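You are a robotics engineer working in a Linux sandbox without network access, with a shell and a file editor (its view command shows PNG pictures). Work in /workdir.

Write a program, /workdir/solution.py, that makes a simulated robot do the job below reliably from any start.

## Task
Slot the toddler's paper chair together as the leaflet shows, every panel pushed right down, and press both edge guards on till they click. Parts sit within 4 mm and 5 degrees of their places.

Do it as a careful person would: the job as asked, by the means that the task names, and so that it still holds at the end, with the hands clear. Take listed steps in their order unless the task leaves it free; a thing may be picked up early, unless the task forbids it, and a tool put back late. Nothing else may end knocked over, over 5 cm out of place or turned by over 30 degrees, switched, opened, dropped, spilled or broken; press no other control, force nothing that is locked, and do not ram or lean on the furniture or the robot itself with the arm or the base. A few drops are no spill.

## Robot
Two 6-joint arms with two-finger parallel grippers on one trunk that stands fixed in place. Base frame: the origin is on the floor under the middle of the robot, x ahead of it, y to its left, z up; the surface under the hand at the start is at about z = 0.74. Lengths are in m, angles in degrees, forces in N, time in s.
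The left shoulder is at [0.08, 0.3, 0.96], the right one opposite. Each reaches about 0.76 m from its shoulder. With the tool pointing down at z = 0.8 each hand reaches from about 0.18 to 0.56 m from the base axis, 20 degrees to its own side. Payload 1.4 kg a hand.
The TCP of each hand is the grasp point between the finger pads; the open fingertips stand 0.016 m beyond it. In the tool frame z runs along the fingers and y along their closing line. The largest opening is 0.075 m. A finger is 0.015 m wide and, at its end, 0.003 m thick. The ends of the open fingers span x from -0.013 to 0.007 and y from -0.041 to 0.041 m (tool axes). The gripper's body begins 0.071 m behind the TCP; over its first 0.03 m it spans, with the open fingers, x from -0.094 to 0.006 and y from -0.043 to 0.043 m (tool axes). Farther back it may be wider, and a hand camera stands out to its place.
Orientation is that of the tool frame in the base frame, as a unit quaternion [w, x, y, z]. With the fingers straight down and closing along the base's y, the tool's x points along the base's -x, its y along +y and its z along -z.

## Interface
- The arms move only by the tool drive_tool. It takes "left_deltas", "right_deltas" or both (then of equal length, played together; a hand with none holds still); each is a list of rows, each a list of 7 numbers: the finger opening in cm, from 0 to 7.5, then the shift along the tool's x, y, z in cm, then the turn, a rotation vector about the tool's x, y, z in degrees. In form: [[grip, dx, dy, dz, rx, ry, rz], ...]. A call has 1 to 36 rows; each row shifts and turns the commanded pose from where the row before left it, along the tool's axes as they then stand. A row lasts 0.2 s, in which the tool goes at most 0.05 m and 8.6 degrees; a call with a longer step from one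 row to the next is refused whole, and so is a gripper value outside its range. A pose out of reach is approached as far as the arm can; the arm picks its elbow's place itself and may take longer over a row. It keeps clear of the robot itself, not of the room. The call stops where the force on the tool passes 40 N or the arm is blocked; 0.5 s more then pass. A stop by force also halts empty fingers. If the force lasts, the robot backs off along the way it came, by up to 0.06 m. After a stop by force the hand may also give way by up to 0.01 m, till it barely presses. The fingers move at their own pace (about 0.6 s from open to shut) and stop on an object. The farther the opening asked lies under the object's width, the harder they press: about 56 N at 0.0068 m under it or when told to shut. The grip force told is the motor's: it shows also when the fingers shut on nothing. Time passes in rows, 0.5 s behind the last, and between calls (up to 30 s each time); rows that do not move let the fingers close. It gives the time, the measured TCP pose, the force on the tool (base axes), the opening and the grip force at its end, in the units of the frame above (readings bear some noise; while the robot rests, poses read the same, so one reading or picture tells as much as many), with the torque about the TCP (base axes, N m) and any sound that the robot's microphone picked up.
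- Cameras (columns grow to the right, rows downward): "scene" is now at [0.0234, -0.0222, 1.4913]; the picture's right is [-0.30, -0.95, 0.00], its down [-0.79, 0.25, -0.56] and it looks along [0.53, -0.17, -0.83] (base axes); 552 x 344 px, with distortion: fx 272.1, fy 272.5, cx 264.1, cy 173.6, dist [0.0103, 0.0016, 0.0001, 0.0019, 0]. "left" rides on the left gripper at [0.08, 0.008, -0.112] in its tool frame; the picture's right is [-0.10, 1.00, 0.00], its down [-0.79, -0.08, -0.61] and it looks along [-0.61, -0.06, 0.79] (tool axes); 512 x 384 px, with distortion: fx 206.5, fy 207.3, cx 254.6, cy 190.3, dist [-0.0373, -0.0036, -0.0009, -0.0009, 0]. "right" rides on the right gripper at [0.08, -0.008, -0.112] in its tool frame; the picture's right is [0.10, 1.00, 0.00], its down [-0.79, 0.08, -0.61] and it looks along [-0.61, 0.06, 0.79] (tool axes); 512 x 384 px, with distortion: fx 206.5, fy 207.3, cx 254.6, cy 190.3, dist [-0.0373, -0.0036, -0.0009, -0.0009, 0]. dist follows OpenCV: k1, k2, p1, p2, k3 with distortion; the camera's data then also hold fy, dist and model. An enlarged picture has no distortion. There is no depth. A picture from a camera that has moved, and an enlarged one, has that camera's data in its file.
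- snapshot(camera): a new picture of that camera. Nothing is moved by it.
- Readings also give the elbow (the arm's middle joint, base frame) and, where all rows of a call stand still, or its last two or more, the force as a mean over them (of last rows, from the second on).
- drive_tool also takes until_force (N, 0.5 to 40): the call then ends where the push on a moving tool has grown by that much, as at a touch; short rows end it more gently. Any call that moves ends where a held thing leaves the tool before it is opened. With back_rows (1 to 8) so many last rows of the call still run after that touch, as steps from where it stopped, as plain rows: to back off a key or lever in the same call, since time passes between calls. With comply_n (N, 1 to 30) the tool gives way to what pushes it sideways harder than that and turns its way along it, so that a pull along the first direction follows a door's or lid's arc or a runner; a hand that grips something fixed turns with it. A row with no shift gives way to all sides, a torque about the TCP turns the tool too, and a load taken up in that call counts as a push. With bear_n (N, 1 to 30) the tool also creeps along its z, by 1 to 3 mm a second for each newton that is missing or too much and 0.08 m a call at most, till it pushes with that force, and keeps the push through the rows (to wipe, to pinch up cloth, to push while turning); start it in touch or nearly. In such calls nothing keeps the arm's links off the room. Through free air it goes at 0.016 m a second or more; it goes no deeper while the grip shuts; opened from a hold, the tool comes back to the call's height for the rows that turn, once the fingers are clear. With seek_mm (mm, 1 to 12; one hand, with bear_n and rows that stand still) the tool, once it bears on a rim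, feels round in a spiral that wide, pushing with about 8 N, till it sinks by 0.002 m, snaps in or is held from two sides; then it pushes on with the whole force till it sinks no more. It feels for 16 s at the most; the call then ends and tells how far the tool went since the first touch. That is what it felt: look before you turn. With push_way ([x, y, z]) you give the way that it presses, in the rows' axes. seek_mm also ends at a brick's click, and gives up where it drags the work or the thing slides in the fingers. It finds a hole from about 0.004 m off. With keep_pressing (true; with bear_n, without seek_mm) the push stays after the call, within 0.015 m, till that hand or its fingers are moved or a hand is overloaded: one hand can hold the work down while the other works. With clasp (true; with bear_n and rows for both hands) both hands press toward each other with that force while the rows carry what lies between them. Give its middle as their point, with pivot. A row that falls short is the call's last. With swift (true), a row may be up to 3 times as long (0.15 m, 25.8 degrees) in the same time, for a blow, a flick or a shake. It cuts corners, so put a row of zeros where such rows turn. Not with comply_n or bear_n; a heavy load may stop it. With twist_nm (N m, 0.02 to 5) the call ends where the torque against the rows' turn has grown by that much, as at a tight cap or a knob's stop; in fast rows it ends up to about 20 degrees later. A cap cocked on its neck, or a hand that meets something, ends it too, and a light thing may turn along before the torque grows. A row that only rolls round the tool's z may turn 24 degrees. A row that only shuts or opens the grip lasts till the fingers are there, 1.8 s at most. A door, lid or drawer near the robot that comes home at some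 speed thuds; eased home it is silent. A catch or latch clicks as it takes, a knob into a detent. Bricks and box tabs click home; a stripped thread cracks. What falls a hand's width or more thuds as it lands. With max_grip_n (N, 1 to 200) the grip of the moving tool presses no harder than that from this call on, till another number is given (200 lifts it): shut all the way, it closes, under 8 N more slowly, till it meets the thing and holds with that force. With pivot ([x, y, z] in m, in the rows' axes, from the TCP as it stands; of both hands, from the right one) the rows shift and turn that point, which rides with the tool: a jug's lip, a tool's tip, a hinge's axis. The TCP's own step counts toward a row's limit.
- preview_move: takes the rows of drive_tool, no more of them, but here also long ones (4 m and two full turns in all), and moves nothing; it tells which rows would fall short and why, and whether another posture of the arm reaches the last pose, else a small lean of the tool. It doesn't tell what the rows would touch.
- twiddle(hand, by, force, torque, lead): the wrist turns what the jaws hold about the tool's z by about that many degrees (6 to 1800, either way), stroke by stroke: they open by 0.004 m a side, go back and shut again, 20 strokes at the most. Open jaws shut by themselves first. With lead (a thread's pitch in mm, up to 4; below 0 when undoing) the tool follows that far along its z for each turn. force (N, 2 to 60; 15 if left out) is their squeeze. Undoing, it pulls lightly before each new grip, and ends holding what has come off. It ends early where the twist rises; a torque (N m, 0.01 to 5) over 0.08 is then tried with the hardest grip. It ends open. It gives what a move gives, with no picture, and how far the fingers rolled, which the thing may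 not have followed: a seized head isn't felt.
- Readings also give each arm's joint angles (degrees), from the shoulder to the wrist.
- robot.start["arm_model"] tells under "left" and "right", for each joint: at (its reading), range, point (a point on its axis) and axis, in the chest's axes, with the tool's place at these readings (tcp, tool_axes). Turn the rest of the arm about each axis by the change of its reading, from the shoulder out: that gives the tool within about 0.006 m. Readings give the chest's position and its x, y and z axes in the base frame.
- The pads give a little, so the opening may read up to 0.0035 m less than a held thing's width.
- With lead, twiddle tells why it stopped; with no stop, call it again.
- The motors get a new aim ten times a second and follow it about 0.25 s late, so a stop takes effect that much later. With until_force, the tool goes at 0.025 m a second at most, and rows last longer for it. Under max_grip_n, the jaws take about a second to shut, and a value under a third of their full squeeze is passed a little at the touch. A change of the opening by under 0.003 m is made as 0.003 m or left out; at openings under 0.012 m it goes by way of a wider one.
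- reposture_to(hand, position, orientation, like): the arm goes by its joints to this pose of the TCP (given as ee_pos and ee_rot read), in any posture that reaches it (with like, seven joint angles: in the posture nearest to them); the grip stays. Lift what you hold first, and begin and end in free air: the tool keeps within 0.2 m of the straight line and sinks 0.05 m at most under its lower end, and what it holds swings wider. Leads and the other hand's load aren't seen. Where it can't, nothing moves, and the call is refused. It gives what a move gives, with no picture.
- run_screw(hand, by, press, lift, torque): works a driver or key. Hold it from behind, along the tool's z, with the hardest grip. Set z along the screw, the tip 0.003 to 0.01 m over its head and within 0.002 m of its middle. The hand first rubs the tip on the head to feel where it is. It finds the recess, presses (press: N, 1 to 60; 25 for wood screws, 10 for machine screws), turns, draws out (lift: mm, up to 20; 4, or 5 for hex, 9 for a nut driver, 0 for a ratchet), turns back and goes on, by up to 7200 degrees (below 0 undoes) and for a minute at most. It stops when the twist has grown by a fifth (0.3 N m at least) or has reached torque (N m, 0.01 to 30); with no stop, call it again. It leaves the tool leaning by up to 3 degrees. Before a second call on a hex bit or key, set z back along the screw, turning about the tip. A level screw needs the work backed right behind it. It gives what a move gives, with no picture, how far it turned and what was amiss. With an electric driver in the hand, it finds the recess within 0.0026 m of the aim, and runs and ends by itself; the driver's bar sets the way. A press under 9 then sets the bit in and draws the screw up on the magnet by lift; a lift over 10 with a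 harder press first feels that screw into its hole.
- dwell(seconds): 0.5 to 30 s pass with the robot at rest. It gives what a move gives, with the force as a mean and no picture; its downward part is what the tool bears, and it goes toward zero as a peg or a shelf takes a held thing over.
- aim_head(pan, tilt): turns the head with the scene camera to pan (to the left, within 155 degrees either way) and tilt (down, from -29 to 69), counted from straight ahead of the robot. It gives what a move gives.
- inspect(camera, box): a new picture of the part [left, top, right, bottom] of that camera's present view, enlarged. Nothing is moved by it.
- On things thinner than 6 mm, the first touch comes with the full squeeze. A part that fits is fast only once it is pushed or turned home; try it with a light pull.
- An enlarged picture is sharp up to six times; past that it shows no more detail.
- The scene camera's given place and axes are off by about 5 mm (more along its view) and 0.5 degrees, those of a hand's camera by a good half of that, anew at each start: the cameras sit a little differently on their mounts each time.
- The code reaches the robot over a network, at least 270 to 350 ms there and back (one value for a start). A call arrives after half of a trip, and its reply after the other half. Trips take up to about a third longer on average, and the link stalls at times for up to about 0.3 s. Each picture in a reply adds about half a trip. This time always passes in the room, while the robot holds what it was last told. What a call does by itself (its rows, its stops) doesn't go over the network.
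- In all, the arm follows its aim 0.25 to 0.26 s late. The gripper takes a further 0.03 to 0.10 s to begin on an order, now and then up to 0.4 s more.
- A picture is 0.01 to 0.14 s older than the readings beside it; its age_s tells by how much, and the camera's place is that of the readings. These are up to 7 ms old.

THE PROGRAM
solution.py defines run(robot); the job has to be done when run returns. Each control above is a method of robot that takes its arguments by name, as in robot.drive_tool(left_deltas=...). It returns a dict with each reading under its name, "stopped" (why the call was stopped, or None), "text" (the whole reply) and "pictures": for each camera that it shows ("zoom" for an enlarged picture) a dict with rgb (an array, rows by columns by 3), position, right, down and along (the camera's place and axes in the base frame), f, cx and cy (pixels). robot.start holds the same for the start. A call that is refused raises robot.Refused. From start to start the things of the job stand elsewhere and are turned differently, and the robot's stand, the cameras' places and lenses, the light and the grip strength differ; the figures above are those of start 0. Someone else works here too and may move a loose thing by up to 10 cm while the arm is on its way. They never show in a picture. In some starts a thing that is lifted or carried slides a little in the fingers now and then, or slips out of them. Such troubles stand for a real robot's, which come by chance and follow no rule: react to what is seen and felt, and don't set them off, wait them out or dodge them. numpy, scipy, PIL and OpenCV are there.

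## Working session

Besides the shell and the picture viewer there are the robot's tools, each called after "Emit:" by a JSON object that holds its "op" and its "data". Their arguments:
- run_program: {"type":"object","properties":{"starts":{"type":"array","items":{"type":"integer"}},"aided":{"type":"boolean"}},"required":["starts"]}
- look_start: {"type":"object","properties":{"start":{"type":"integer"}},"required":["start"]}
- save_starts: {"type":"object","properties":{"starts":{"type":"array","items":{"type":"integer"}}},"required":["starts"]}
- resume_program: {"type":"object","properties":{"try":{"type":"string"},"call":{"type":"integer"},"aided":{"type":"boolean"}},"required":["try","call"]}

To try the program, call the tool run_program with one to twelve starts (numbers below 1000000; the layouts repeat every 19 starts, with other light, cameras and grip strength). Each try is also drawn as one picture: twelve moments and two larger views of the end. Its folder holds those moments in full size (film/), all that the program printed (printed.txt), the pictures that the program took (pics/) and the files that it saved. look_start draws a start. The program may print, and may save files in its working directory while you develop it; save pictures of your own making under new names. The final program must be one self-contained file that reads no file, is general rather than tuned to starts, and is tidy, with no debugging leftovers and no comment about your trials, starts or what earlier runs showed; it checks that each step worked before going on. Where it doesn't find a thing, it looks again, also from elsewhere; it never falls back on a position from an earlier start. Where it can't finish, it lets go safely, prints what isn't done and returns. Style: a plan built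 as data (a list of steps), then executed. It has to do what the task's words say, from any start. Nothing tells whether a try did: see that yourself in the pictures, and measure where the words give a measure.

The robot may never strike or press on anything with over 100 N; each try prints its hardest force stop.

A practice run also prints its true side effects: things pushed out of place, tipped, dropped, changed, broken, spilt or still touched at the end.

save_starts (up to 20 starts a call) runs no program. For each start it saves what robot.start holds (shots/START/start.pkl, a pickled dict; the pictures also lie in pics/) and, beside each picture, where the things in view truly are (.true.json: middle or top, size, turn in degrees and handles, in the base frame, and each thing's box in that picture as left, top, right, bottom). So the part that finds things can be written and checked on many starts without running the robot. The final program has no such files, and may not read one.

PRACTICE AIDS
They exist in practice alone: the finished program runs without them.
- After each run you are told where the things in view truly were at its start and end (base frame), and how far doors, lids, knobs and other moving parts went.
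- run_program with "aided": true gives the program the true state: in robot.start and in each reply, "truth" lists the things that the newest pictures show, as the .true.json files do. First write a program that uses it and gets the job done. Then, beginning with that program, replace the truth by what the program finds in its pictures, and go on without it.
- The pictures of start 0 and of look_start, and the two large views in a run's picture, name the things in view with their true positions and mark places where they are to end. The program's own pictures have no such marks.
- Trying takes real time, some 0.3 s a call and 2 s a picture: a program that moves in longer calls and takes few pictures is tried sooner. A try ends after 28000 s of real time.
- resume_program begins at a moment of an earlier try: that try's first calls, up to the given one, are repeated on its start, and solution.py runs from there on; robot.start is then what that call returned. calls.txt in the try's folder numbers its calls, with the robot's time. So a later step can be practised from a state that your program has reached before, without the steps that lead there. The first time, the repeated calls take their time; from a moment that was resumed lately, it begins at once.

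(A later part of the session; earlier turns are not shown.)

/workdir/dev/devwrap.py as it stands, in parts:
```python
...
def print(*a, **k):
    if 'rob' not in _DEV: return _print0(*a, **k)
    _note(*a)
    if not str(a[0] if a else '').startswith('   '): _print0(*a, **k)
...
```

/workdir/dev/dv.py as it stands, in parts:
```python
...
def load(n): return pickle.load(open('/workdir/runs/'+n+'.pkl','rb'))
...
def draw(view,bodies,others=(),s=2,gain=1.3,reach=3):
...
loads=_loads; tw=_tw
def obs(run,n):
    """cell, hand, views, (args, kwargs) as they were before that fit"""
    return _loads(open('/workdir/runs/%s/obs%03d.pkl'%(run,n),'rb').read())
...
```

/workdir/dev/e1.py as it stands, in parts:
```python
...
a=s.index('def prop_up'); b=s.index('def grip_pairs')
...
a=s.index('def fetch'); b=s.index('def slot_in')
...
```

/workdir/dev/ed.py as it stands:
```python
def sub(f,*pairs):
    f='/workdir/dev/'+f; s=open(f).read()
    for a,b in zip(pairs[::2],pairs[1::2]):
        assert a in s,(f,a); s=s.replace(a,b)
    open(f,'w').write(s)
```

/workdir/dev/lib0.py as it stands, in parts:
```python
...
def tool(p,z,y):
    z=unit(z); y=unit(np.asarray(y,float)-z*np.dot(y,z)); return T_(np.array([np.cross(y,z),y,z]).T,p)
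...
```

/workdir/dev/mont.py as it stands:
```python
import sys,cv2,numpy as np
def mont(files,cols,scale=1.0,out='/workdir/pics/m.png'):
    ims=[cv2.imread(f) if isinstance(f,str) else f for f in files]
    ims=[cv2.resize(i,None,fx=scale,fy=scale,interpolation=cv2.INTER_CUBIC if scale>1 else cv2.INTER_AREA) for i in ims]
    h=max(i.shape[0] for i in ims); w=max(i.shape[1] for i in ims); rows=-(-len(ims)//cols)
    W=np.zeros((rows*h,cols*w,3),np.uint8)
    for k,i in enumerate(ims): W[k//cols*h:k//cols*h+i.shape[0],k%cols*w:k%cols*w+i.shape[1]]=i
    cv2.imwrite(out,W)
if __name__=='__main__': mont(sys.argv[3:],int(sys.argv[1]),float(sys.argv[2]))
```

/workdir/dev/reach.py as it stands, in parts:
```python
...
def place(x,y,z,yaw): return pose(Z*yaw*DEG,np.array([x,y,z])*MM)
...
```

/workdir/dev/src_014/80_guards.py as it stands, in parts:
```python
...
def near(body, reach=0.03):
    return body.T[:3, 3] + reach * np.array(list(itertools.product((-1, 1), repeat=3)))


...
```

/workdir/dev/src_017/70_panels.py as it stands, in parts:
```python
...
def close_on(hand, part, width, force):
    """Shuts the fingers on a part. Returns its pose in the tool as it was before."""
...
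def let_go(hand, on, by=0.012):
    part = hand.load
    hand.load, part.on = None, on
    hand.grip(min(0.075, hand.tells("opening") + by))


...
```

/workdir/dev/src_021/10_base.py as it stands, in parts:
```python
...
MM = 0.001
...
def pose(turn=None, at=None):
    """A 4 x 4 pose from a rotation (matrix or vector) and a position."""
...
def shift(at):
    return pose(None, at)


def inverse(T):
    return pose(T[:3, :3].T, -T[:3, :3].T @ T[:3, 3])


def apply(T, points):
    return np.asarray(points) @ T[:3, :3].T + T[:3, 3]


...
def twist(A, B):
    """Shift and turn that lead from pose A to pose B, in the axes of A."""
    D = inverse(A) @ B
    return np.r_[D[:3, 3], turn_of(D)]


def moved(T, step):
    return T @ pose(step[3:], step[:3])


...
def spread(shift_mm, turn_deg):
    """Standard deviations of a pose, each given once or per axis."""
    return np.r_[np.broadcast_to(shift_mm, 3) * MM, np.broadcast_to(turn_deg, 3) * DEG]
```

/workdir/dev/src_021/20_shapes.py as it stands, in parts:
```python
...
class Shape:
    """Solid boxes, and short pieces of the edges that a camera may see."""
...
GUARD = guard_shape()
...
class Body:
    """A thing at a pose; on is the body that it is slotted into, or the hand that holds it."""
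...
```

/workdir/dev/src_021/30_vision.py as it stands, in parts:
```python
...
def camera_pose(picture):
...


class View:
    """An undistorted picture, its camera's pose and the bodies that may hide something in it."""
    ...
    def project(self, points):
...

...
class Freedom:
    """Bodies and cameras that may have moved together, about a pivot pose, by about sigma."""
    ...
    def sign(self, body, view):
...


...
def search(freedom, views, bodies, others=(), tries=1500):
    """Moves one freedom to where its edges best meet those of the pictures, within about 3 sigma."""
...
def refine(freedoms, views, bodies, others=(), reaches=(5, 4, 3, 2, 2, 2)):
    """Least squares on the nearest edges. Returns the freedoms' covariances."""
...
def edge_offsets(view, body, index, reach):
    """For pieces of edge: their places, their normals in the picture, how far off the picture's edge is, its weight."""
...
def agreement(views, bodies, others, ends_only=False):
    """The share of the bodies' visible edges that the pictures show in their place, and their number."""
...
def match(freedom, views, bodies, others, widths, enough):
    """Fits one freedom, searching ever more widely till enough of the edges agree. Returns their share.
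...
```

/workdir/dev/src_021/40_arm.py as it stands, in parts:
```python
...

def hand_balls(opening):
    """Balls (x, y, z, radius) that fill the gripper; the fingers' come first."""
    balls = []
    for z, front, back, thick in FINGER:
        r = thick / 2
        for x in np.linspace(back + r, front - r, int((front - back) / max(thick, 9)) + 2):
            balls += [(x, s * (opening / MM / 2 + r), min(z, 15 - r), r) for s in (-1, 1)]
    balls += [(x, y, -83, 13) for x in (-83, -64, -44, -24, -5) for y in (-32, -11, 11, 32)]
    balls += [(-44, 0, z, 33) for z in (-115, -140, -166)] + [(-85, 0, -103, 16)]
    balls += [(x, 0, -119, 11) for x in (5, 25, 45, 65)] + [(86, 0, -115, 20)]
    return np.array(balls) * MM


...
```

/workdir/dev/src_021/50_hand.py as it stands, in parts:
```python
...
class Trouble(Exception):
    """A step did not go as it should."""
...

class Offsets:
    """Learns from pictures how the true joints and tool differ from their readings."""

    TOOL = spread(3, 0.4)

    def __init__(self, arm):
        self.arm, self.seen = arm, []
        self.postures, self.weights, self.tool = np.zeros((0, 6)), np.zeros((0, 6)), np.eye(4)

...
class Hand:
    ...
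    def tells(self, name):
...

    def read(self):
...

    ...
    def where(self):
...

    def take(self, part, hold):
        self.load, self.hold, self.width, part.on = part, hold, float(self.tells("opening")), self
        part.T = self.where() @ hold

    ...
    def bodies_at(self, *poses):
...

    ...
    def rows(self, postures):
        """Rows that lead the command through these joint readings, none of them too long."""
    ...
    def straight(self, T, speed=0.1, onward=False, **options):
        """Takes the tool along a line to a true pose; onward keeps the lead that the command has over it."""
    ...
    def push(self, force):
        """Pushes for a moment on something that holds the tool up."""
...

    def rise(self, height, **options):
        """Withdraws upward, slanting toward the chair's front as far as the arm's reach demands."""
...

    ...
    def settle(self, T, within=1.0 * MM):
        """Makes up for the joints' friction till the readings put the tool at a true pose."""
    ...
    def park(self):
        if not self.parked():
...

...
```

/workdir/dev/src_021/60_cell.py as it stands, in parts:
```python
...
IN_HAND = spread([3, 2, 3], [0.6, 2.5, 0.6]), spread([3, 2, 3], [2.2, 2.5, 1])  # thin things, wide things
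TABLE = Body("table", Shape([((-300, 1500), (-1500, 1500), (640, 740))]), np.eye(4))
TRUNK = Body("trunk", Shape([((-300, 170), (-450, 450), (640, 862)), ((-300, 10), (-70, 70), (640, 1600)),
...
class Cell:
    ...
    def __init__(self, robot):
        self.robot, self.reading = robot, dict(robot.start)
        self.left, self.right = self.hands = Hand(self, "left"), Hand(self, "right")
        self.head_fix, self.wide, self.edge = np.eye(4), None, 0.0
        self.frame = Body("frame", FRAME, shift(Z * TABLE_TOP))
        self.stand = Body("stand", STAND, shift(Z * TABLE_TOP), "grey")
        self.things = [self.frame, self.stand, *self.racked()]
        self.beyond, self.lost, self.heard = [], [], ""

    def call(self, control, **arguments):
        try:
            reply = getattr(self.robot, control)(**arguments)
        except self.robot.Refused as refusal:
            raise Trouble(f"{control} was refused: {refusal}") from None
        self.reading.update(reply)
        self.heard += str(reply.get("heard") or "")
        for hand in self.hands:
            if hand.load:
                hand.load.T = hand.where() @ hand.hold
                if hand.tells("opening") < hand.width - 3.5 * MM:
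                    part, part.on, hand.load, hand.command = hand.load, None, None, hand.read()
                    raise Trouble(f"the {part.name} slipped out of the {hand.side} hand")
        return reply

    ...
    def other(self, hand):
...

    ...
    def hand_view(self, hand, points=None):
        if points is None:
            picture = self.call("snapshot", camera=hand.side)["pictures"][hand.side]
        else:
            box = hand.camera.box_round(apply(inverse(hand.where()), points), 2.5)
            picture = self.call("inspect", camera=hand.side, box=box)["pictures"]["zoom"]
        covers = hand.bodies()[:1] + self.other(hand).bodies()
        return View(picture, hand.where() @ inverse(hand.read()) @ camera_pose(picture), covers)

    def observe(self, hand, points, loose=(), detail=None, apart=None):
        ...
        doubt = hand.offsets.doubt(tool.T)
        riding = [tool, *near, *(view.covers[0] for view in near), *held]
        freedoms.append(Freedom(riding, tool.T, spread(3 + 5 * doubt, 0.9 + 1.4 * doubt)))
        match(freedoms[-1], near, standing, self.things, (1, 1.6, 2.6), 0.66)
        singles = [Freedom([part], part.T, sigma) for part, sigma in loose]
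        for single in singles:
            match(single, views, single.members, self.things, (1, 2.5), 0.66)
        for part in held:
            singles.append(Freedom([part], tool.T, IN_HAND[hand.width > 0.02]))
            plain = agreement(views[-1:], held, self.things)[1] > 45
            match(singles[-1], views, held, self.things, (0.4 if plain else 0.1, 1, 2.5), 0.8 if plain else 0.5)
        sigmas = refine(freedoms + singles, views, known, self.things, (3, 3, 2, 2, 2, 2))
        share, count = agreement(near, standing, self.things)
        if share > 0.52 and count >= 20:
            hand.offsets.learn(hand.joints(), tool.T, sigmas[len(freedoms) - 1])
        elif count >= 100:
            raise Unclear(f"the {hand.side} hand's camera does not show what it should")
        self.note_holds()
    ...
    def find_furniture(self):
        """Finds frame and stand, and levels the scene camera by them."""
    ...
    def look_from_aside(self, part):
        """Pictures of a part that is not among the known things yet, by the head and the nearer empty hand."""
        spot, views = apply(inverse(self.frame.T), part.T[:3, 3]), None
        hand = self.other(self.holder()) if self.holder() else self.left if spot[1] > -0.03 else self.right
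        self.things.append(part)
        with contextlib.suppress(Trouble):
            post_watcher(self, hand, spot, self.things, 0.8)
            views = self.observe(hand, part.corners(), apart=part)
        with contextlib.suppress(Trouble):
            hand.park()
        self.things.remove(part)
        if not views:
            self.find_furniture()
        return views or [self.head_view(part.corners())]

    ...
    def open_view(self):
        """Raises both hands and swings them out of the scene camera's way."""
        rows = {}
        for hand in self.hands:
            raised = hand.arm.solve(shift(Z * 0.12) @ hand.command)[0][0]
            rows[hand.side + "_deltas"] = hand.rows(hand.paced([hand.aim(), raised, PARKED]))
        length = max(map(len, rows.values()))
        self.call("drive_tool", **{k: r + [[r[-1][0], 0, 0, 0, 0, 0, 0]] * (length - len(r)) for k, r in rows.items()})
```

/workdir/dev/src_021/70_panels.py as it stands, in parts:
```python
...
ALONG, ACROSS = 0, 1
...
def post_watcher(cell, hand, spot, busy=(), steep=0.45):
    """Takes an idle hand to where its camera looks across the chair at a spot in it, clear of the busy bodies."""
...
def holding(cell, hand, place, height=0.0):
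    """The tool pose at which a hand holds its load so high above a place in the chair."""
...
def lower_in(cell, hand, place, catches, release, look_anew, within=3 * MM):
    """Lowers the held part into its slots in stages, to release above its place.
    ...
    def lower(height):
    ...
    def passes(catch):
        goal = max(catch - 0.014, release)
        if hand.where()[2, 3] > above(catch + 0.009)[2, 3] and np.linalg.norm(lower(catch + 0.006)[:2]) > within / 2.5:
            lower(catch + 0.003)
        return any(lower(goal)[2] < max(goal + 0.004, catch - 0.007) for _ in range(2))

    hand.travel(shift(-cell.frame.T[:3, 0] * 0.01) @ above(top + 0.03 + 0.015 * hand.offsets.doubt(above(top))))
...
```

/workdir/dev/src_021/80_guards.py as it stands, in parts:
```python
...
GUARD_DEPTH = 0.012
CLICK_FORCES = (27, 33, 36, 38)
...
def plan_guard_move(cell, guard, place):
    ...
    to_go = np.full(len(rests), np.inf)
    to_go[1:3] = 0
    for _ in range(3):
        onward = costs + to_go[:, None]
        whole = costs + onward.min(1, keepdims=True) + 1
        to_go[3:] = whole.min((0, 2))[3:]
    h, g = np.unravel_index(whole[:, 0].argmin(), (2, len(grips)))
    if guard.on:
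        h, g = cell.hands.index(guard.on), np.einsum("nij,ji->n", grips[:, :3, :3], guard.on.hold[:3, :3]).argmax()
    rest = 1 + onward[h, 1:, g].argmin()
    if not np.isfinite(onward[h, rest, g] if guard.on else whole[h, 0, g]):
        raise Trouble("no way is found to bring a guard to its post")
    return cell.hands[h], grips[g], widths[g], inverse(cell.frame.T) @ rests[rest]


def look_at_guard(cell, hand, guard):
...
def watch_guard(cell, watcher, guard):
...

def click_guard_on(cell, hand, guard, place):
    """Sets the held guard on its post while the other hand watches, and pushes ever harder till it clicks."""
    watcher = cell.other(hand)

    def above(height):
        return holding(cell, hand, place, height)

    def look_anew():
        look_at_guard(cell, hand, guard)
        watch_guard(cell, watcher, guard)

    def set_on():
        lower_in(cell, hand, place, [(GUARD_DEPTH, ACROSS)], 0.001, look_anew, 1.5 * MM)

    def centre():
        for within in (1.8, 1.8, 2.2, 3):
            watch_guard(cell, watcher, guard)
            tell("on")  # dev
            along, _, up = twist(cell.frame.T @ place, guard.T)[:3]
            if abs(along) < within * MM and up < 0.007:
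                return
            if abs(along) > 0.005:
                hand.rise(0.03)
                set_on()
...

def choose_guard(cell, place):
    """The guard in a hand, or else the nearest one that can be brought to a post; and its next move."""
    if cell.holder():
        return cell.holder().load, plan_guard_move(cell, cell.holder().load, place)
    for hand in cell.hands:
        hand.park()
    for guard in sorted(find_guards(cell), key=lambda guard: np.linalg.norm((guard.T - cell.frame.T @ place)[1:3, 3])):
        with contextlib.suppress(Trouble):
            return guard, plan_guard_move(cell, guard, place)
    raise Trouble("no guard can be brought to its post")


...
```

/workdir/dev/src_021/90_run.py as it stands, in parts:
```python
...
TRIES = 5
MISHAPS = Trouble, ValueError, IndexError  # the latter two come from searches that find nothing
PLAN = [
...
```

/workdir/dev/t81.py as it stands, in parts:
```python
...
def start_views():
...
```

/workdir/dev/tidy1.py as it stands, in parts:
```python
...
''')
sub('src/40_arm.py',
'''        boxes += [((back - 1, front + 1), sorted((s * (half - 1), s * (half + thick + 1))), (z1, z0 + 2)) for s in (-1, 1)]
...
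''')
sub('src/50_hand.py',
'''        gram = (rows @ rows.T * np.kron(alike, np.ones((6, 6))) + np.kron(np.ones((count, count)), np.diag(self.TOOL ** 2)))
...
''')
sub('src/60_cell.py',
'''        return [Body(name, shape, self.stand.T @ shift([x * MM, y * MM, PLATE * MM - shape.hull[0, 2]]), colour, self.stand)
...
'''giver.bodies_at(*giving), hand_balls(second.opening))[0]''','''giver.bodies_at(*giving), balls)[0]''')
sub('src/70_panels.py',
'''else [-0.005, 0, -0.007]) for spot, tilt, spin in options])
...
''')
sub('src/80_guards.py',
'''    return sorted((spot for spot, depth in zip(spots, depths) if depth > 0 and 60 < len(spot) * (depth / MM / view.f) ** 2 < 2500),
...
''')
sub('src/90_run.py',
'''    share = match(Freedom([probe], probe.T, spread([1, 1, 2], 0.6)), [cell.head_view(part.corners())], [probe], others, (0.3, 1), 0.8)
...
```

View /workdir/pics/m.png

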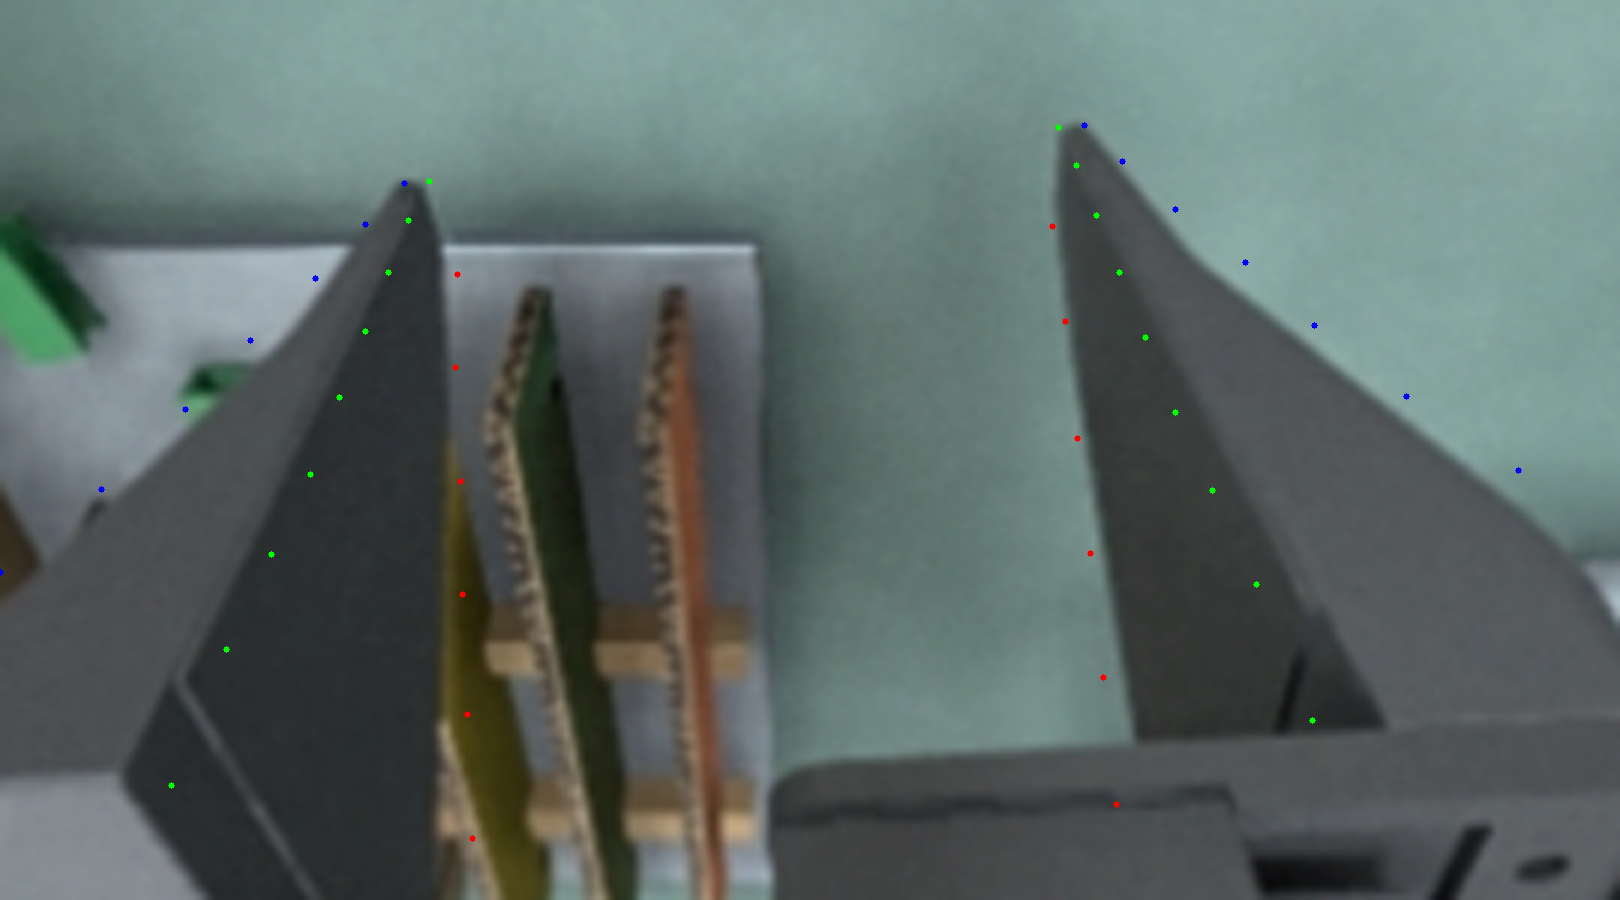

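```bash
cd /workdir/dev; cat > t82.py <<'E'
from t81 import *
from scipy.optimize import least_squares
V=start_views()
for n,s,v in V: v.T0=v.T.copy()
# params: inner (z at x=-12, z at x=-42), outer1 (y at z=12,y at z=-3), outer2 (y at z=-9, y at z=-30), crease x (z=8, z=-30)
def lines(p): return [((-12,37.5,p[0]),(-42,37.5,p[1])),((6,p[2],12),(6,p[3],-3)),((6,p[4],-9),(6,p[5],-30)),((p[6],37.5,8),(p[7],37.5,-30))]
def shape(p): return Shape([((-94,6),(-43,43),(-97,-71))],[(np.array(a)*[1,s,1],np.array(b)*[1,s,1],X,X) for a,b in lines(p) for s in (-1,1)],piece=4.0)
p=np.array([10.5,-22,40.5,43.5,45.5,55,6,6.])
def fit(v,S):
    v.T=v.T0; B=Body('f',S,np.eye(4)); f=Freedom([v],v.T,spread(2.7,0.27))
    search(f,[v],[B],(),800); refine([f],[v],[B],(),(3,2,2,2)); return B,f
for it in range(4):
    S=shape(p); data=[]; G=[]
    for n,s,v in V:
        B,f=fit(v,S); a=agreement([v],[B],[]); 
        i=np.arange(len(S.middle)); pts,nor,off,w=edge_offsets(v,B,i,3)
        g=twist(v.T0,v.T); G.append(np.r_[(apply(v.T@inverse(v.T0),[0,0,.01])-[0,0,.01])*1e3,a[0]])
        if a[0]>0.5: data.append((v,v.project(pts)+nor*off[:,None],nor,w*(abs(off)<2),g))
    G=np.array(G); ok=G[:,3]>.5
    print(it,p.round(2),'mean',G[ok].mean(0).round(2),'sd',G[ok].std(0).round(2),ok.sum(),len(S.middle))
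    m=np.mean([d[4] for d in data],0)
    cnt=[max(1,round(np.linalg.norm(np.subtract(a,b))/4)) for a,b in lines(p)]
    def res(q):
        P=np.array([(np.array(a)+(np.subtract(b,a))*(k+.5)/c)*[1,s,1] for (a,b),c in zip(lines(q),cnt) for s in (-1,1) for k in range(c)])*MM
        out=[]
        for v,px,nor,w,g in data:
            T=v.T; v.T=moved(v.T0,g-m); out.append(((v.project(P)-px)*nor).sum(1)*w); v.T=T
        return np.concatenate(out)
    r=least_squares(res,p,loss='soft_l1',f_scale=.5); p=r.x; print('   rms',np.sqrt((r.fun**2).mean()).round(2))
print(p.round(2))
for (n,s,v),g in zip(V,G):
    if n[:3] in ('019','020','021'): print(n,s,g.round(2))
print(np.sort(G[:,3]).round(2)[:20])
E
time python3 t82.py
```

```text
bash: 14130 Killed                     python3 t82.py

real	3m6.938s
user	0m8.717s
sys	1m5.847s
```

```bash
cd /workdir/dev; sed -i 's/refine(\[f\],\[v\],\[B\],(),(3,2,2,2)); return B,f/refine([f],[v],[B],(),(3,2,2,2)); v.maps={}; return B,f/' t82.py; time python3 t82.py
```

```text
0 [ 10.5 -22.   40.5  43.5  45.5  55.    6.    6. ] mean [-0.69  0.22  4.15  0.66] sd [2.22 1.51 1.9  0.07] 95 62
   rms 0.55
1 [  9.   -32.29  40.84  43.53  44.37  53.19   5.91   8.95] mean [-0.76  0.37  1.83  0.89] sd [2.51 1.63 2.06 0.08] 117 66
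   rms 0.6
2 [  8.1  -38.16  41.26  43.9   44.58  53.37   6.22   9.77] mean [-0.04  0.41  0.36  0.89] sd [2.55 1.67 2.25 0.07] 118 68
   rms 0.64
3 [  8.17 -39.02  41.25  43.9   44.58  53.33   6.34   9.78] mean [0.02 0.41 0.13 0.89] sd [2.56 1.67 2.25 0.07] 118 68
   rms 0.63
[  8.19 -39.17  41.25  43.89  44.59  53.32   6.36   9.79]
019_start30 left [-2.06 -1.22 -0.63  0.93]
019_start30 right [ 3.64  1.88 -0.69  0.82]
019_start31 left [-0.12 -2.67  1.73  0.97]
019_start31 right [-0.28  0.87 -3.46  0.93]
019_start36 left [-1.4   0.31 -0.07  0.99]
019_start36 right [-1.32  3.67  3.14  0.82]
019_start37 left [ 2.52 -2.75 -0.3   0.9 ]
019_start37 right [-0.45  2.6   0.27  0.85]
020_start29 left [-1.61  0.15  1.86  0.93]
020_start29 right [-1.78  1.35  1.48  0.84]
020_start34 left [3.21 0.47 0.07 0.94]
020_start34 right [-1.85  0.26  1.45  0.9 ]
020_start47 left [-0.48 -0.28  3.01  0.9 ]
020_start47 right [ 3.24 -0.11 -3.13  0.85]
020_start73 left [ 0.39 -0.02  2.16  0.97]
020_start73 right [ 1.41 -0.93  2.03  0.81]
021_start103 left [ 5.26 -0.32  0.52  0.97]
021_start103 right [ 2.57 -0.52  1.14  0.87]
021_start115 left [-3.74  0.47  1.14  0.84]
021_start115 right [ 4.04 -1.09  1.11  0.96]
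021_start123 left [ 3.01 -0.44 -1.11  0.97]
021_start123 right [-1.7   5.03 -1.5   0.76]
021_start99 left [-4.3   1.04  3.85  0.97]
021_start99 right [ 3.09 -0.    0.46  0.93]
[0.66 0.66 0.66 0.76 0.76 0.76 0.76 0.76 0.78 0.79 0.79 0.81 0.81 0.82 0.82 0.82 0.82 0.82 0.82 0.82]
real	0m32.916s
user	0m29.763s
sys	0m3.647s
```

```bash
cd /workdir/dev; cat > t83.py <<'E'
from t81 import *
src=open('t82.py').read(); exec(src[src.index('def lines'):src.index('for it in')])
V=start_views(); p=np.array([8.19,-39.17,41.25,43.89,44.59,53.32,6.36,9.79]); S=shape(p); ims=[]
for n,s,v in V:
    if n in('021_start123','020_start73'):
        v.T0=v.T.copy(); B,f=fit(v,S); ims.append(draw(v,[B],s=4,gain=1.7)[140*4:280*4,135*4:385*4])
cv2.imwrite('/workdir/pics/m.png',np.vstack([np.hstack(ims[:2]),np.hstack(ims[2:])]))
E
python3 t83.py
```

```text
(no output)
```

View /workdir/pics/m.png

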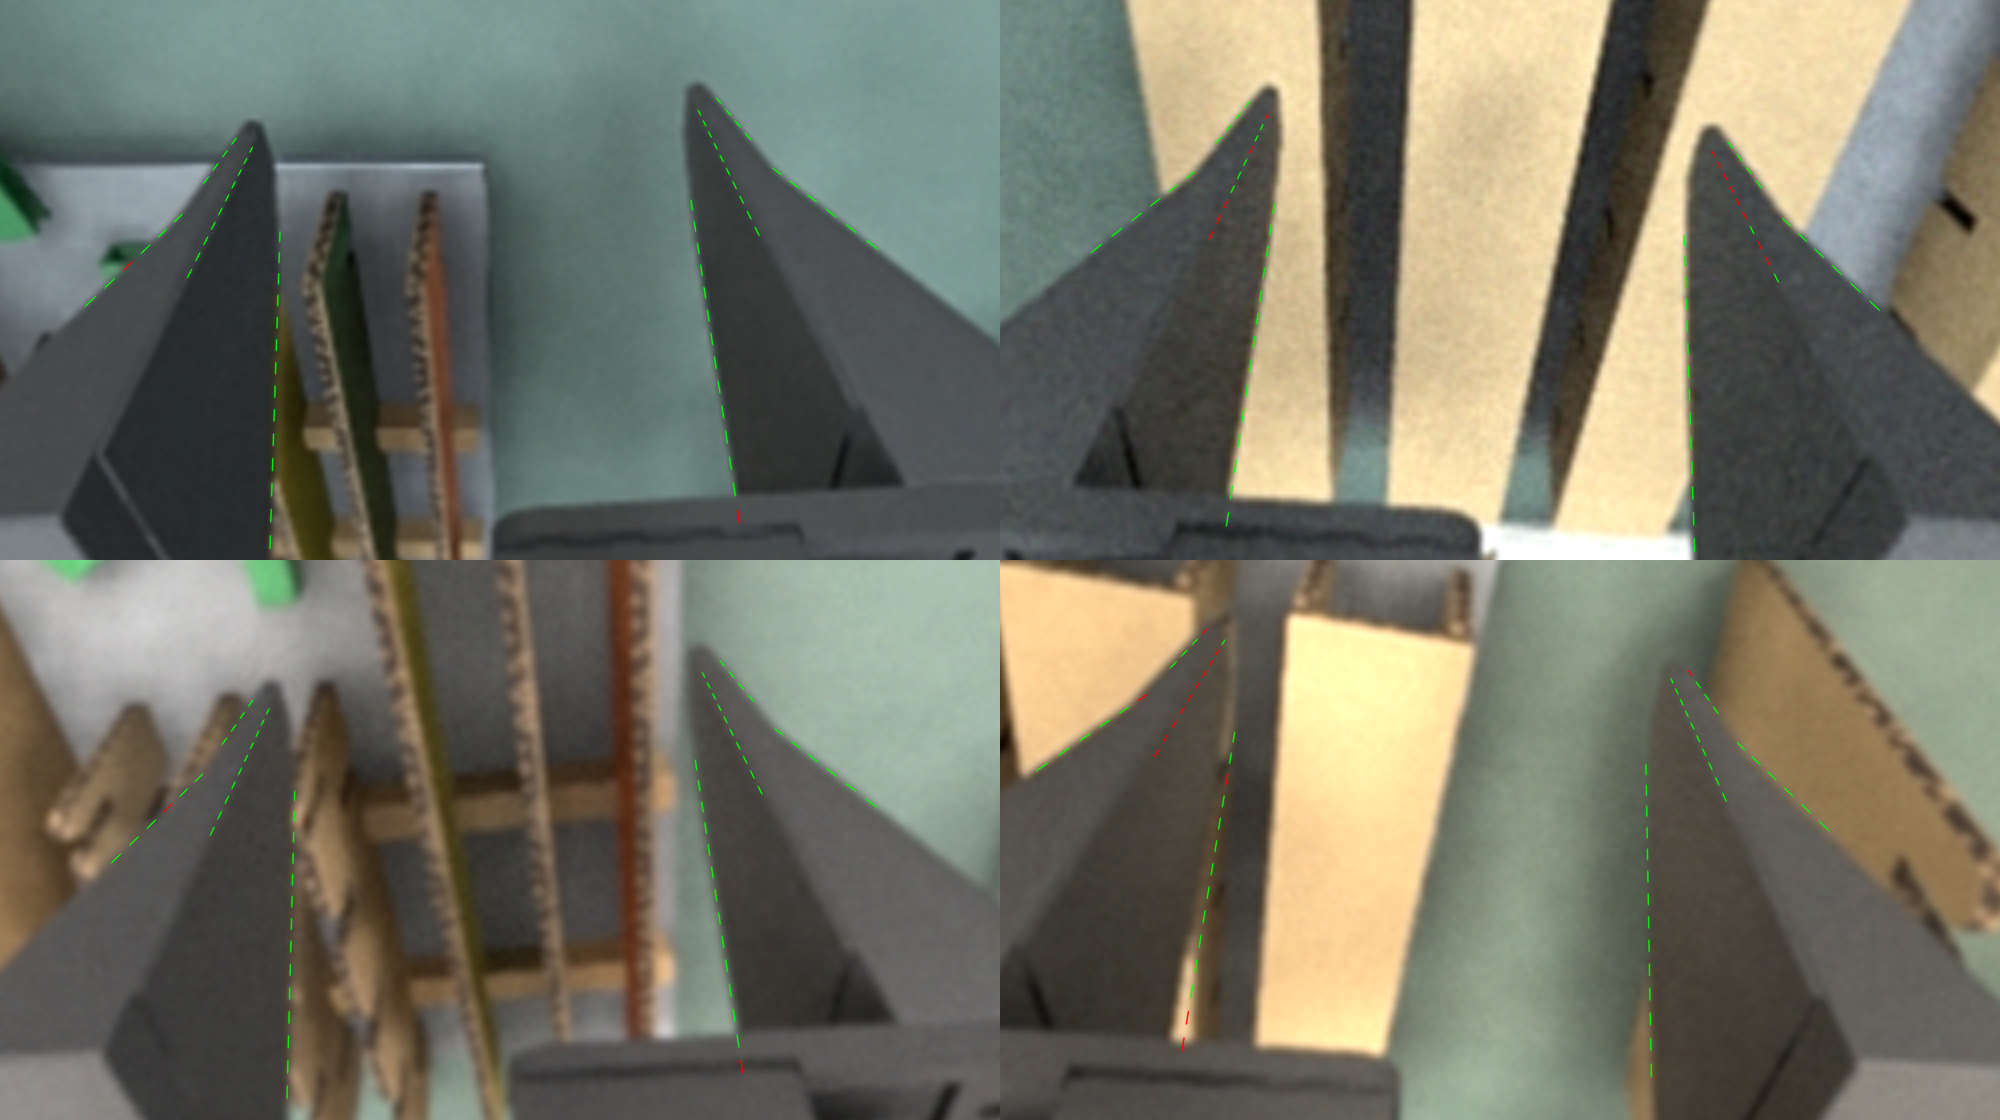

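```bash
cd /workdir/dev; cat > t84.py <<'E'
from dv import *
L=[((-12,37.5,8.2),(-38,37.5,-32.9)),((6,41.25,12),(6,43.9,-3)),((6,44.6,-9),(6,55.4,-35)),((6.4,37.5,8),(9.8,37.5,-30))]
S=Shape([((-94,6),(-43,43),(-97,-71))],[(np.array(a)*[1,s,1],np.array(b)*[1,s,1],X,X) for a,b in L for s in (-1,1)],piece=4.0)
B=Body('f',S,np.eye(4))
def cal(vs):
    T0=[v.T for v in vs]; f=Freedom(vs,vs[0].T,spread(2.7,0.27)); sh=match(f,vs,[B],(),(1,1.5),0.8)
    M=vs[0].T@inverse(T0[0])
    for v,T in zip(vs,T0): v.T=T
    return np.r_[(apply(M,[0,0,.01])-[0,0,.01])*1e3,sh]
D=[]
for d in sorted(glob.glob('/workdir/runs/01[6-9]_start*')+glob.glob('/workdir/runs/02*_start*')):
    done=set()
    for f in sorted(glob.glob(d+'/obs*.pkl'))[:40]:
        cell,hand,views,_=loads(open(f,'rb').read())
        if hand.side in done or abs(hand.tells('opening')-.075)>.001: continue
        done.add(hand.side); a=hand.camera; b=views[0]; b.T=a.T.copy(); b.covers=[]
        r=[cal([a]),cal([b]),cal([a,b])]; D.append(r)
        if abs(r[0]-r[1])[:3].max()>1.5 or r[2][3]<.75: print(d[14:],hand.side,*[x.round(1) for x in r])
        if len(done)==2: break
D=np.array(D); print(len(D),(D[:,0]-D[:,1]).std(0),D[:,2].mean(0),D[:,2].std(0),D[:,2,3].min())
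E
time python3 t84.py
```

```text
021_start123 right [-1.7  5.1 -1.4  0.8] [-3.   5.7  3.3  0.8] [-3.   5.8  3.3  0.9]
47 [0.22  0.114 0.75  0.071] [0.347 0.581 0.672 0.914] [3.054 1.72  1.946 0.043] 0.8257575757575758
real	0m22.851s
user	0m20.933s
sys	0m0.965s
```

```bash
cd /workdir/dev; cat > e22.py <<'E'
from ed import sub
sub('src/40_arm.py',
'''

def hand_balls(opening):''','''FINGER_LINES = [((-12, 37.5, 8.2), (-38, 37.5, -32.9)), ((6.4, 37.5, 8), (9.8, 37.5, -30)),  # wide open, as seen
                ((6, 41.25, 12), (6, 43.9, -3)), ((6, 44.6, -9), (6, 55.4, -35))]
OPEN_FINGERS = Shape([((-94, 6), (-43, 43), (-97, -71))],
                     [(*np.multiply(line, [1, s, 1]), X, X) for line in FINGER_LINES for s in (-1, 1)], piece=4.0)


def hand_balls(opening):''')
sub('src/50_hand.py',
'''class Offsets:''','''class Clicked(Exception):
    """A held guard has clicked on. Any further move of that hand would take the chair along."""


class Offsets:''',
'''    def take(self, part, hold):''','''    def align_camera(self):
        """Finds how the camera truly sits on the gripper, from where two of its pictures show the open fingers."""
        given, fingers = self.camera.T, Body("fingers", OPEN_FINGERS, np.eye(4))
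        views = [self.camera, View(self.cell.call("snapshot", camera=self.side)["pictures"][self.side], given)]
        if match(Freedom(views, given, spread(2.7, 0.27)), views, [fingers], (), (1, 1.5), 0.8) < 0.65:
            self.camera.T = given
        print("   camera", self.side, (twist(given, self.camera.T) * [1e3, 1e3, 1e3, 57, 57, 57]).round(1), agreement(views, [fingers], ()))  # dev

    def take(self, part, hold):''')
sub('src/60_cell.py',
'''self.beyond, self.lost, self.heard = [], [], ""''','''self.beyond, self.lost = [], []''',
'''        self.heard += str(reply.get("heard") or "")
''','',
'''                hand.load.T = hand.where() @ hand.hold
                if''','''                hand.load.T = hand.where() @ hand.hold
                if hand.load.shape is GUARD and any(sound in str(reply.get("heard")) for sound in ("snap", "click")):
                    hand.command = hand.read() if reply["stopped"] else hand.command
                    raise Clicked("a guard clicked on")
                if''',
'''        return View(picture, hand.where() @ inverse(hand.read()) @ camera_pose(picture), covers)''',
'''        return View(picture, hand.where() @ hand.camera.T, covers)''',
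'''            singles.append(Freedom([part], tool.T, IN_HAND[hand.width > 0.02]))
''','''            if part.shape is GUARD:
                singles.append(Freedom([part], pose(near[0].T[:3, :3], part.T[:3, 3]), GUARD_IN_HAND))
            else:
                singles.append(Freedom([part], tool.T, IN_HAND[hand.width > 0.02]))
''',
'''TABLE = Body(''','''GUARD_IN_HAND = spread([2, 2, 0.5], [1.2, 0.6, 0.6])  # in the camera's axes; it cannot tell so small a thing's distance
TABLE = Body(''',
'''        self.call("drive_tool", **{k: r + [[r[-1][0], 0, 0, 0, 0, 0, 0]] * (length - len(r)) for k, r in rows.items()})
''','''        self.call("drive_tool", **{k: r + [[r[-1][0], 0, 0, 0, 0, 0, 0]] * (length - len(r)) for k, r in rows.items()})
        for hand in self.hands:
            hand.align_camera()
''')
sub('src/70_panels.py',
'''        return any(lower(goal)[2] < max(goal + 0.004, catch - 0.007) for _ in range(2))
''','''        past, last = max(goal + 0.004, catch - MM - 2 * within), np.inf
        while (height := lower(goal)[2]) > past and height < last - 1.5 * MM:
            last = height
        return height <= past
''')
s=open('src/80_guards.py').read()
a=s.index('def click_guard_on'); b=s.index('def choose_guard')
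s=s[:a]+'''def press_guard(cell, hand, guard, place):
    """Sets the held guard on its post while the other hand watches, and pushes ever harder."""
    watcher = cell.other(hand)

    def above(height):
        return holding(cell, hand, place, height)

    def look_anew():
        look_at_guard(cell, hand, guard)
        watch_guard(cell, watcher, guard)

    def set_on():
        lower_in(cell, hand, place, [(GUARD_DEPTH, ACROSS)], 0.001, look_anew, 1.5 * MM)

    def centre():
        for within in (1.8, 1.8, 2.2, 3):
            watch_guard(cell, watcher, guard)
            tell("on")  # dev
            along, _, up = twist(cell.frame.T @ place, guard.T)[:3]
            if abs(along) < within * MM and up < 0.007:
                return
            if abs(along) > 0.007:
                hand.rise(0.03)
                set_on()
            else:
                for height in (0.006, 0.005, 0):
                    hand.straight(above(height), onward=True)
        raise Trouble("the guard does not sit on its post")

    def level():
        """Lets the guard settle on its post between loosened fingers, and takes it again."""
        along, across = twist(cell.frame.T @ place, guard.T)[:2]
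        let_go(hand, None, 0.008)
        guard.T = cell.frame.T @ place @ shift([along, across, 0.002])
        hand.take(guard, close_on(hand, guard, hand.last_grip))

    def tell(*what):  # dev
        print("   press", *what, (twist(cell.frame.T @ place, guard.T) * [1e3, 1e3, 1e3, 57, 57, 57]).round(1), hand.tells("contact_force"))  # dev

    post_watcher(cell, watcher, place[:3, 3], hand.bodies_at(above(0.06), above(0)))
    set_on()
    for force in CLICK_FORCES:
        centre()
        if force > CLICK_FORCES[0]:
            level()
            centre()
        before = hand.where()
        tell(force)  # dev
        hand.push(force * cell.frame.T[:3, :3] @ [-0.05, -0.07 * np.sign(place[1, 3]), -1])
        hand.settle(before)


def click_guard_on(cell, hand, guard, place):
    """Presses the held guard on, and lets go as soon as it clicks. If it does not, it is lifted off again."""
    try:
        try:
            press_guard(cell, hand, guard, place)
        finally:
            pass
    except Clicked:
        pass


'''+s[b:]
a=s.index('def click_guard_on'); b=s.index('def choose_guard')
s=s[:a]+'''def click_guard_on(cell, hand, guard, place):
    """Presses the held guard on, and lets go as soon as it clicks. If it does not, it is lifted off again."""
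    with contextlib.suppress(Clicked):
        try:
            press_guard(cell, hand, guard, place)
        except Trouble:
            hand.rise(0.03)
            raise
    hand.straight(holding(cell, hand, place))
    hand.settle(holding(cell, hand, place), 2.5 * MM)
    let_go(hand, cell.frame, 0.02)
    guard.T = cell.frame.T @ place
    hand.rise(0.035)


'''+s[b:]
s=s.replace('''        hand.settle(before)

''','''        hand.settle(before)
    raise Trouble("the guard does not click")

''').replace('and pushes ever harder."""','and pushes ever harder till it clicks."""')
open('src/80_guards.py','w').write(s)
sub('src/80_guards.py',
'''guard.on.hold[:3, :3]).argmax()
''','''guard.on.hold[:3, :3]).argmax()
        onward[:, 1:3] += 9  # after a mishap a new grip is safer
''',
'''        hand.park()
    for guard in sorted(''','''        hand.park()
    cell.find_furniture()
    for guard in sorted(''')
sub('src/90_run.py','MISHAPS = Trouble, ValueError, IndexError  # the latter two','MISHAPS = Trouble, Clicked, ValueError, IndexError  # the latter two')
E
python3 e22.py; cat sim.py; python3 - <<'E'
from dv import *
cell,hand,views,_=obs('021_start115',775); print(twist(views[0].T,views[1].T)*1e3)
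E
```

```text
"""kinematic mock, no vision"""
from dv import *
import dv
class Mock:
    class Refused(Exception): pass
    def __init__(s,n):
        s.start=pickle.load(open(f'/workdir/shots/{n}/start.pkl','rb')); s.n=n
        s.truth=json.load(open(f'/workdir/shots/{n}/pics/000_scene.true.json'))['things']
        s.r=dict(s.start,text='',stopped=None); s.clock=0; s.told=dict(left=1,right=1); s.calls=0; s.width=lambda h:0
        s.T={h:pose(Rotation.from_quat([*s.r[h+'_ee_rot'][1:],s.r[h+'_ee_rot'][0]]).as_matrix(),s.r[h+'_ee_pos']) for h in('left','right')}
    def drive_tool(s,left_deltas=(),right_deltas=(),**k):
        s.r=dict(s.r); s.clock+=.85+.2*max(len(left_deltas),len(right_deltas)); s.calls+=1
        for h,rows in(('left',left_deltas),('right',right_deltas)):
            assert len(rows)<=36
            for r in rows:
                assert np.linalg.norm(r[1:4])<=5 and np.linalg.norm(r[4:])<=8.6 and 0<=r[0]<=7.5,r
                if 'until_force' in k: s.clock+=max(0,np.linalg.norm(r[1:4])/2.5-.2)
                s.T[h]=s.T[h]@pose(np.radians(r[4:]),np.array(r[1:4])/100); s.r[h+'_opening']=r[0]/100 or (s.width(h) if s.told[h] else s.r[h+'_opening']); s.told[h]=r[0]
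            q=Rotation.from_matrix(s.T[h][:3,:3]).as_quat(); s.r[h+'_ee_pos']=s.T[h][:3,3].copy(); s.r[h+'_ee_rot']=[q[3],*q[:3]]
        return s.r
    def __getattr__(s,n): return lambda **k:s.r
def survey(c):
    if c.beyond: return
    c.wide=Body("v",None,shift([.03,0,1.49]))
    g=lambda n:[t for t in c.robot.truth if n in t['name']]
    c.frame.T=tpose(g('frame')[0],90,.74); b=dict(min(g('bar'),key=lambda t:t['centre'][1])); b['yaw']=(b['yaw']+90)%180-90
    M=tpose(b,0,.74)@shift([0,.119,0])@inverse(c.stand.T)
    for m in c.group(c.stand): m.T=M@m.T
    for t in g('channel'):
        t=dict(t); t['yaw']=(t['yaw']+90)%180-90; c.things.append(Body('channel',CHANNEL,tpose(t)@pose(X*t['tilt']*DEG*(-1 if t['centre'][1]>c.frame.T[1,3]-.3 else 1))))
    for t in g('guard'): c.things.append(Body('guard',GUARD,tpose(t,90)@pose(X*t['tilt']*DEG*np.random.default_rng(int(t['yaw'])+200).choice([-1,1])),'green'))
    c.beyond=c.unknown_ground()
    w=c.wide; p=c.robot.start['pictures']['scene']; c.wide=View(p,camera_pose(p)); c.edge=c.table_edge(); c.wide=w
def observe(c,hand,*a,**k):
    c.robot.clock+=1.5
    hand.offsets.learn(hand.joints(),hand.read(),spread(1,.2)); return []
def patch():
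    Cell.wide=None
    Cell.survey=survey; Cell.observe=observe; dv.agreement=lambda *a,**k:(1,100); dv.match=lambda *a:1; dv.find_guards=lambda c:c.waiting("guard")
def new(n):
    patch(); m=Mock(n); c=Cell(m)
    def width(h):
        T=m.T[h]; o=[b for b in c.things if b.shape not in(FRAME,STAND)]
        b=min(o,key=lambda b:clearance(T[None,None,:3,3],np.zeros(1),[b])[0]); y=abs(inverse(b.T)[:3,:3]@T[:3,1])
        return getattr(c,h).last_grip.width-.001
    m.width=width; c.open_view(); c.survey(); return c
def prefill(cell,slats=0):
    chans=sorted([b for b in cell.things if b.shape is CHANNEL],key=lambda b:-b.T[1,3])
    plan=[(cell.named(n),in_chair(x,0,109,90)) for n,x in(('rear bar',BAR_X[1]),('front bar',BAR_X[0]))]
    plan+=[(cell.named(n),in_chair(-33.5,y,119)) for n,y in zip(('right rib','middle rib','left rib'),RIB_Y)]
    plan+=[(b,in_chair(x,0,133.5,90)) for b,x in zip(chans,CHANNEL_X[::-1])]
    plan+=[(cell.named(n+' slat'),in_chair(x,0,f+10,-90)) for n,x,f in zip(('green','yellow','red'),SLAT_X,SLAT_FOOT)][:slats]
    for p,T in plan: p.T=cell.frame.T@T; p.on=cell.frame
def why(hand,T,opening,obs):
    q,room=hand.offsets.reading(T); P,j=hand.offsets.true(q); balls=hand_balls(opening); balls[balls[:,2]>-.03,3]-=.008
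    links,radii=hand.arm.link_balls(j); rid=carried(P,balls)
    own=np.linalg.norm(rid[:,::3,None]-links[:,None,:7],axis=3)-balls[::3,3,None]-radii[:7]
    o=[(b.name,k,round(c*1e3)) for b in obs for k,c in (('h',clearance(rid,balls[:,3],[b])[0]),('l',clearance(links,radii,[b])[0])) if c<.015]
    print('q',(q[0]/DEG).round(),'room',room.round(),'own',round(own.min()*1e3+10),np.unravel_index(own.argmin(),own.shape)[1:],o)
Cell.measure=lambda c,hand,*a:(observe(c,hand),1)[1]
_push=Hand.push
Hand.push=lambda h,f:(_push(h,f),setattr(h.cell,'heard','snap' if np.linalg.norm(f)>20 else ''))
Cell.named=lambda c,n:next(b for b in c.things if b.name==n)
Cell.head_view=lambda *a:None
[0. 0. 0. 0. 0. 0.]
```

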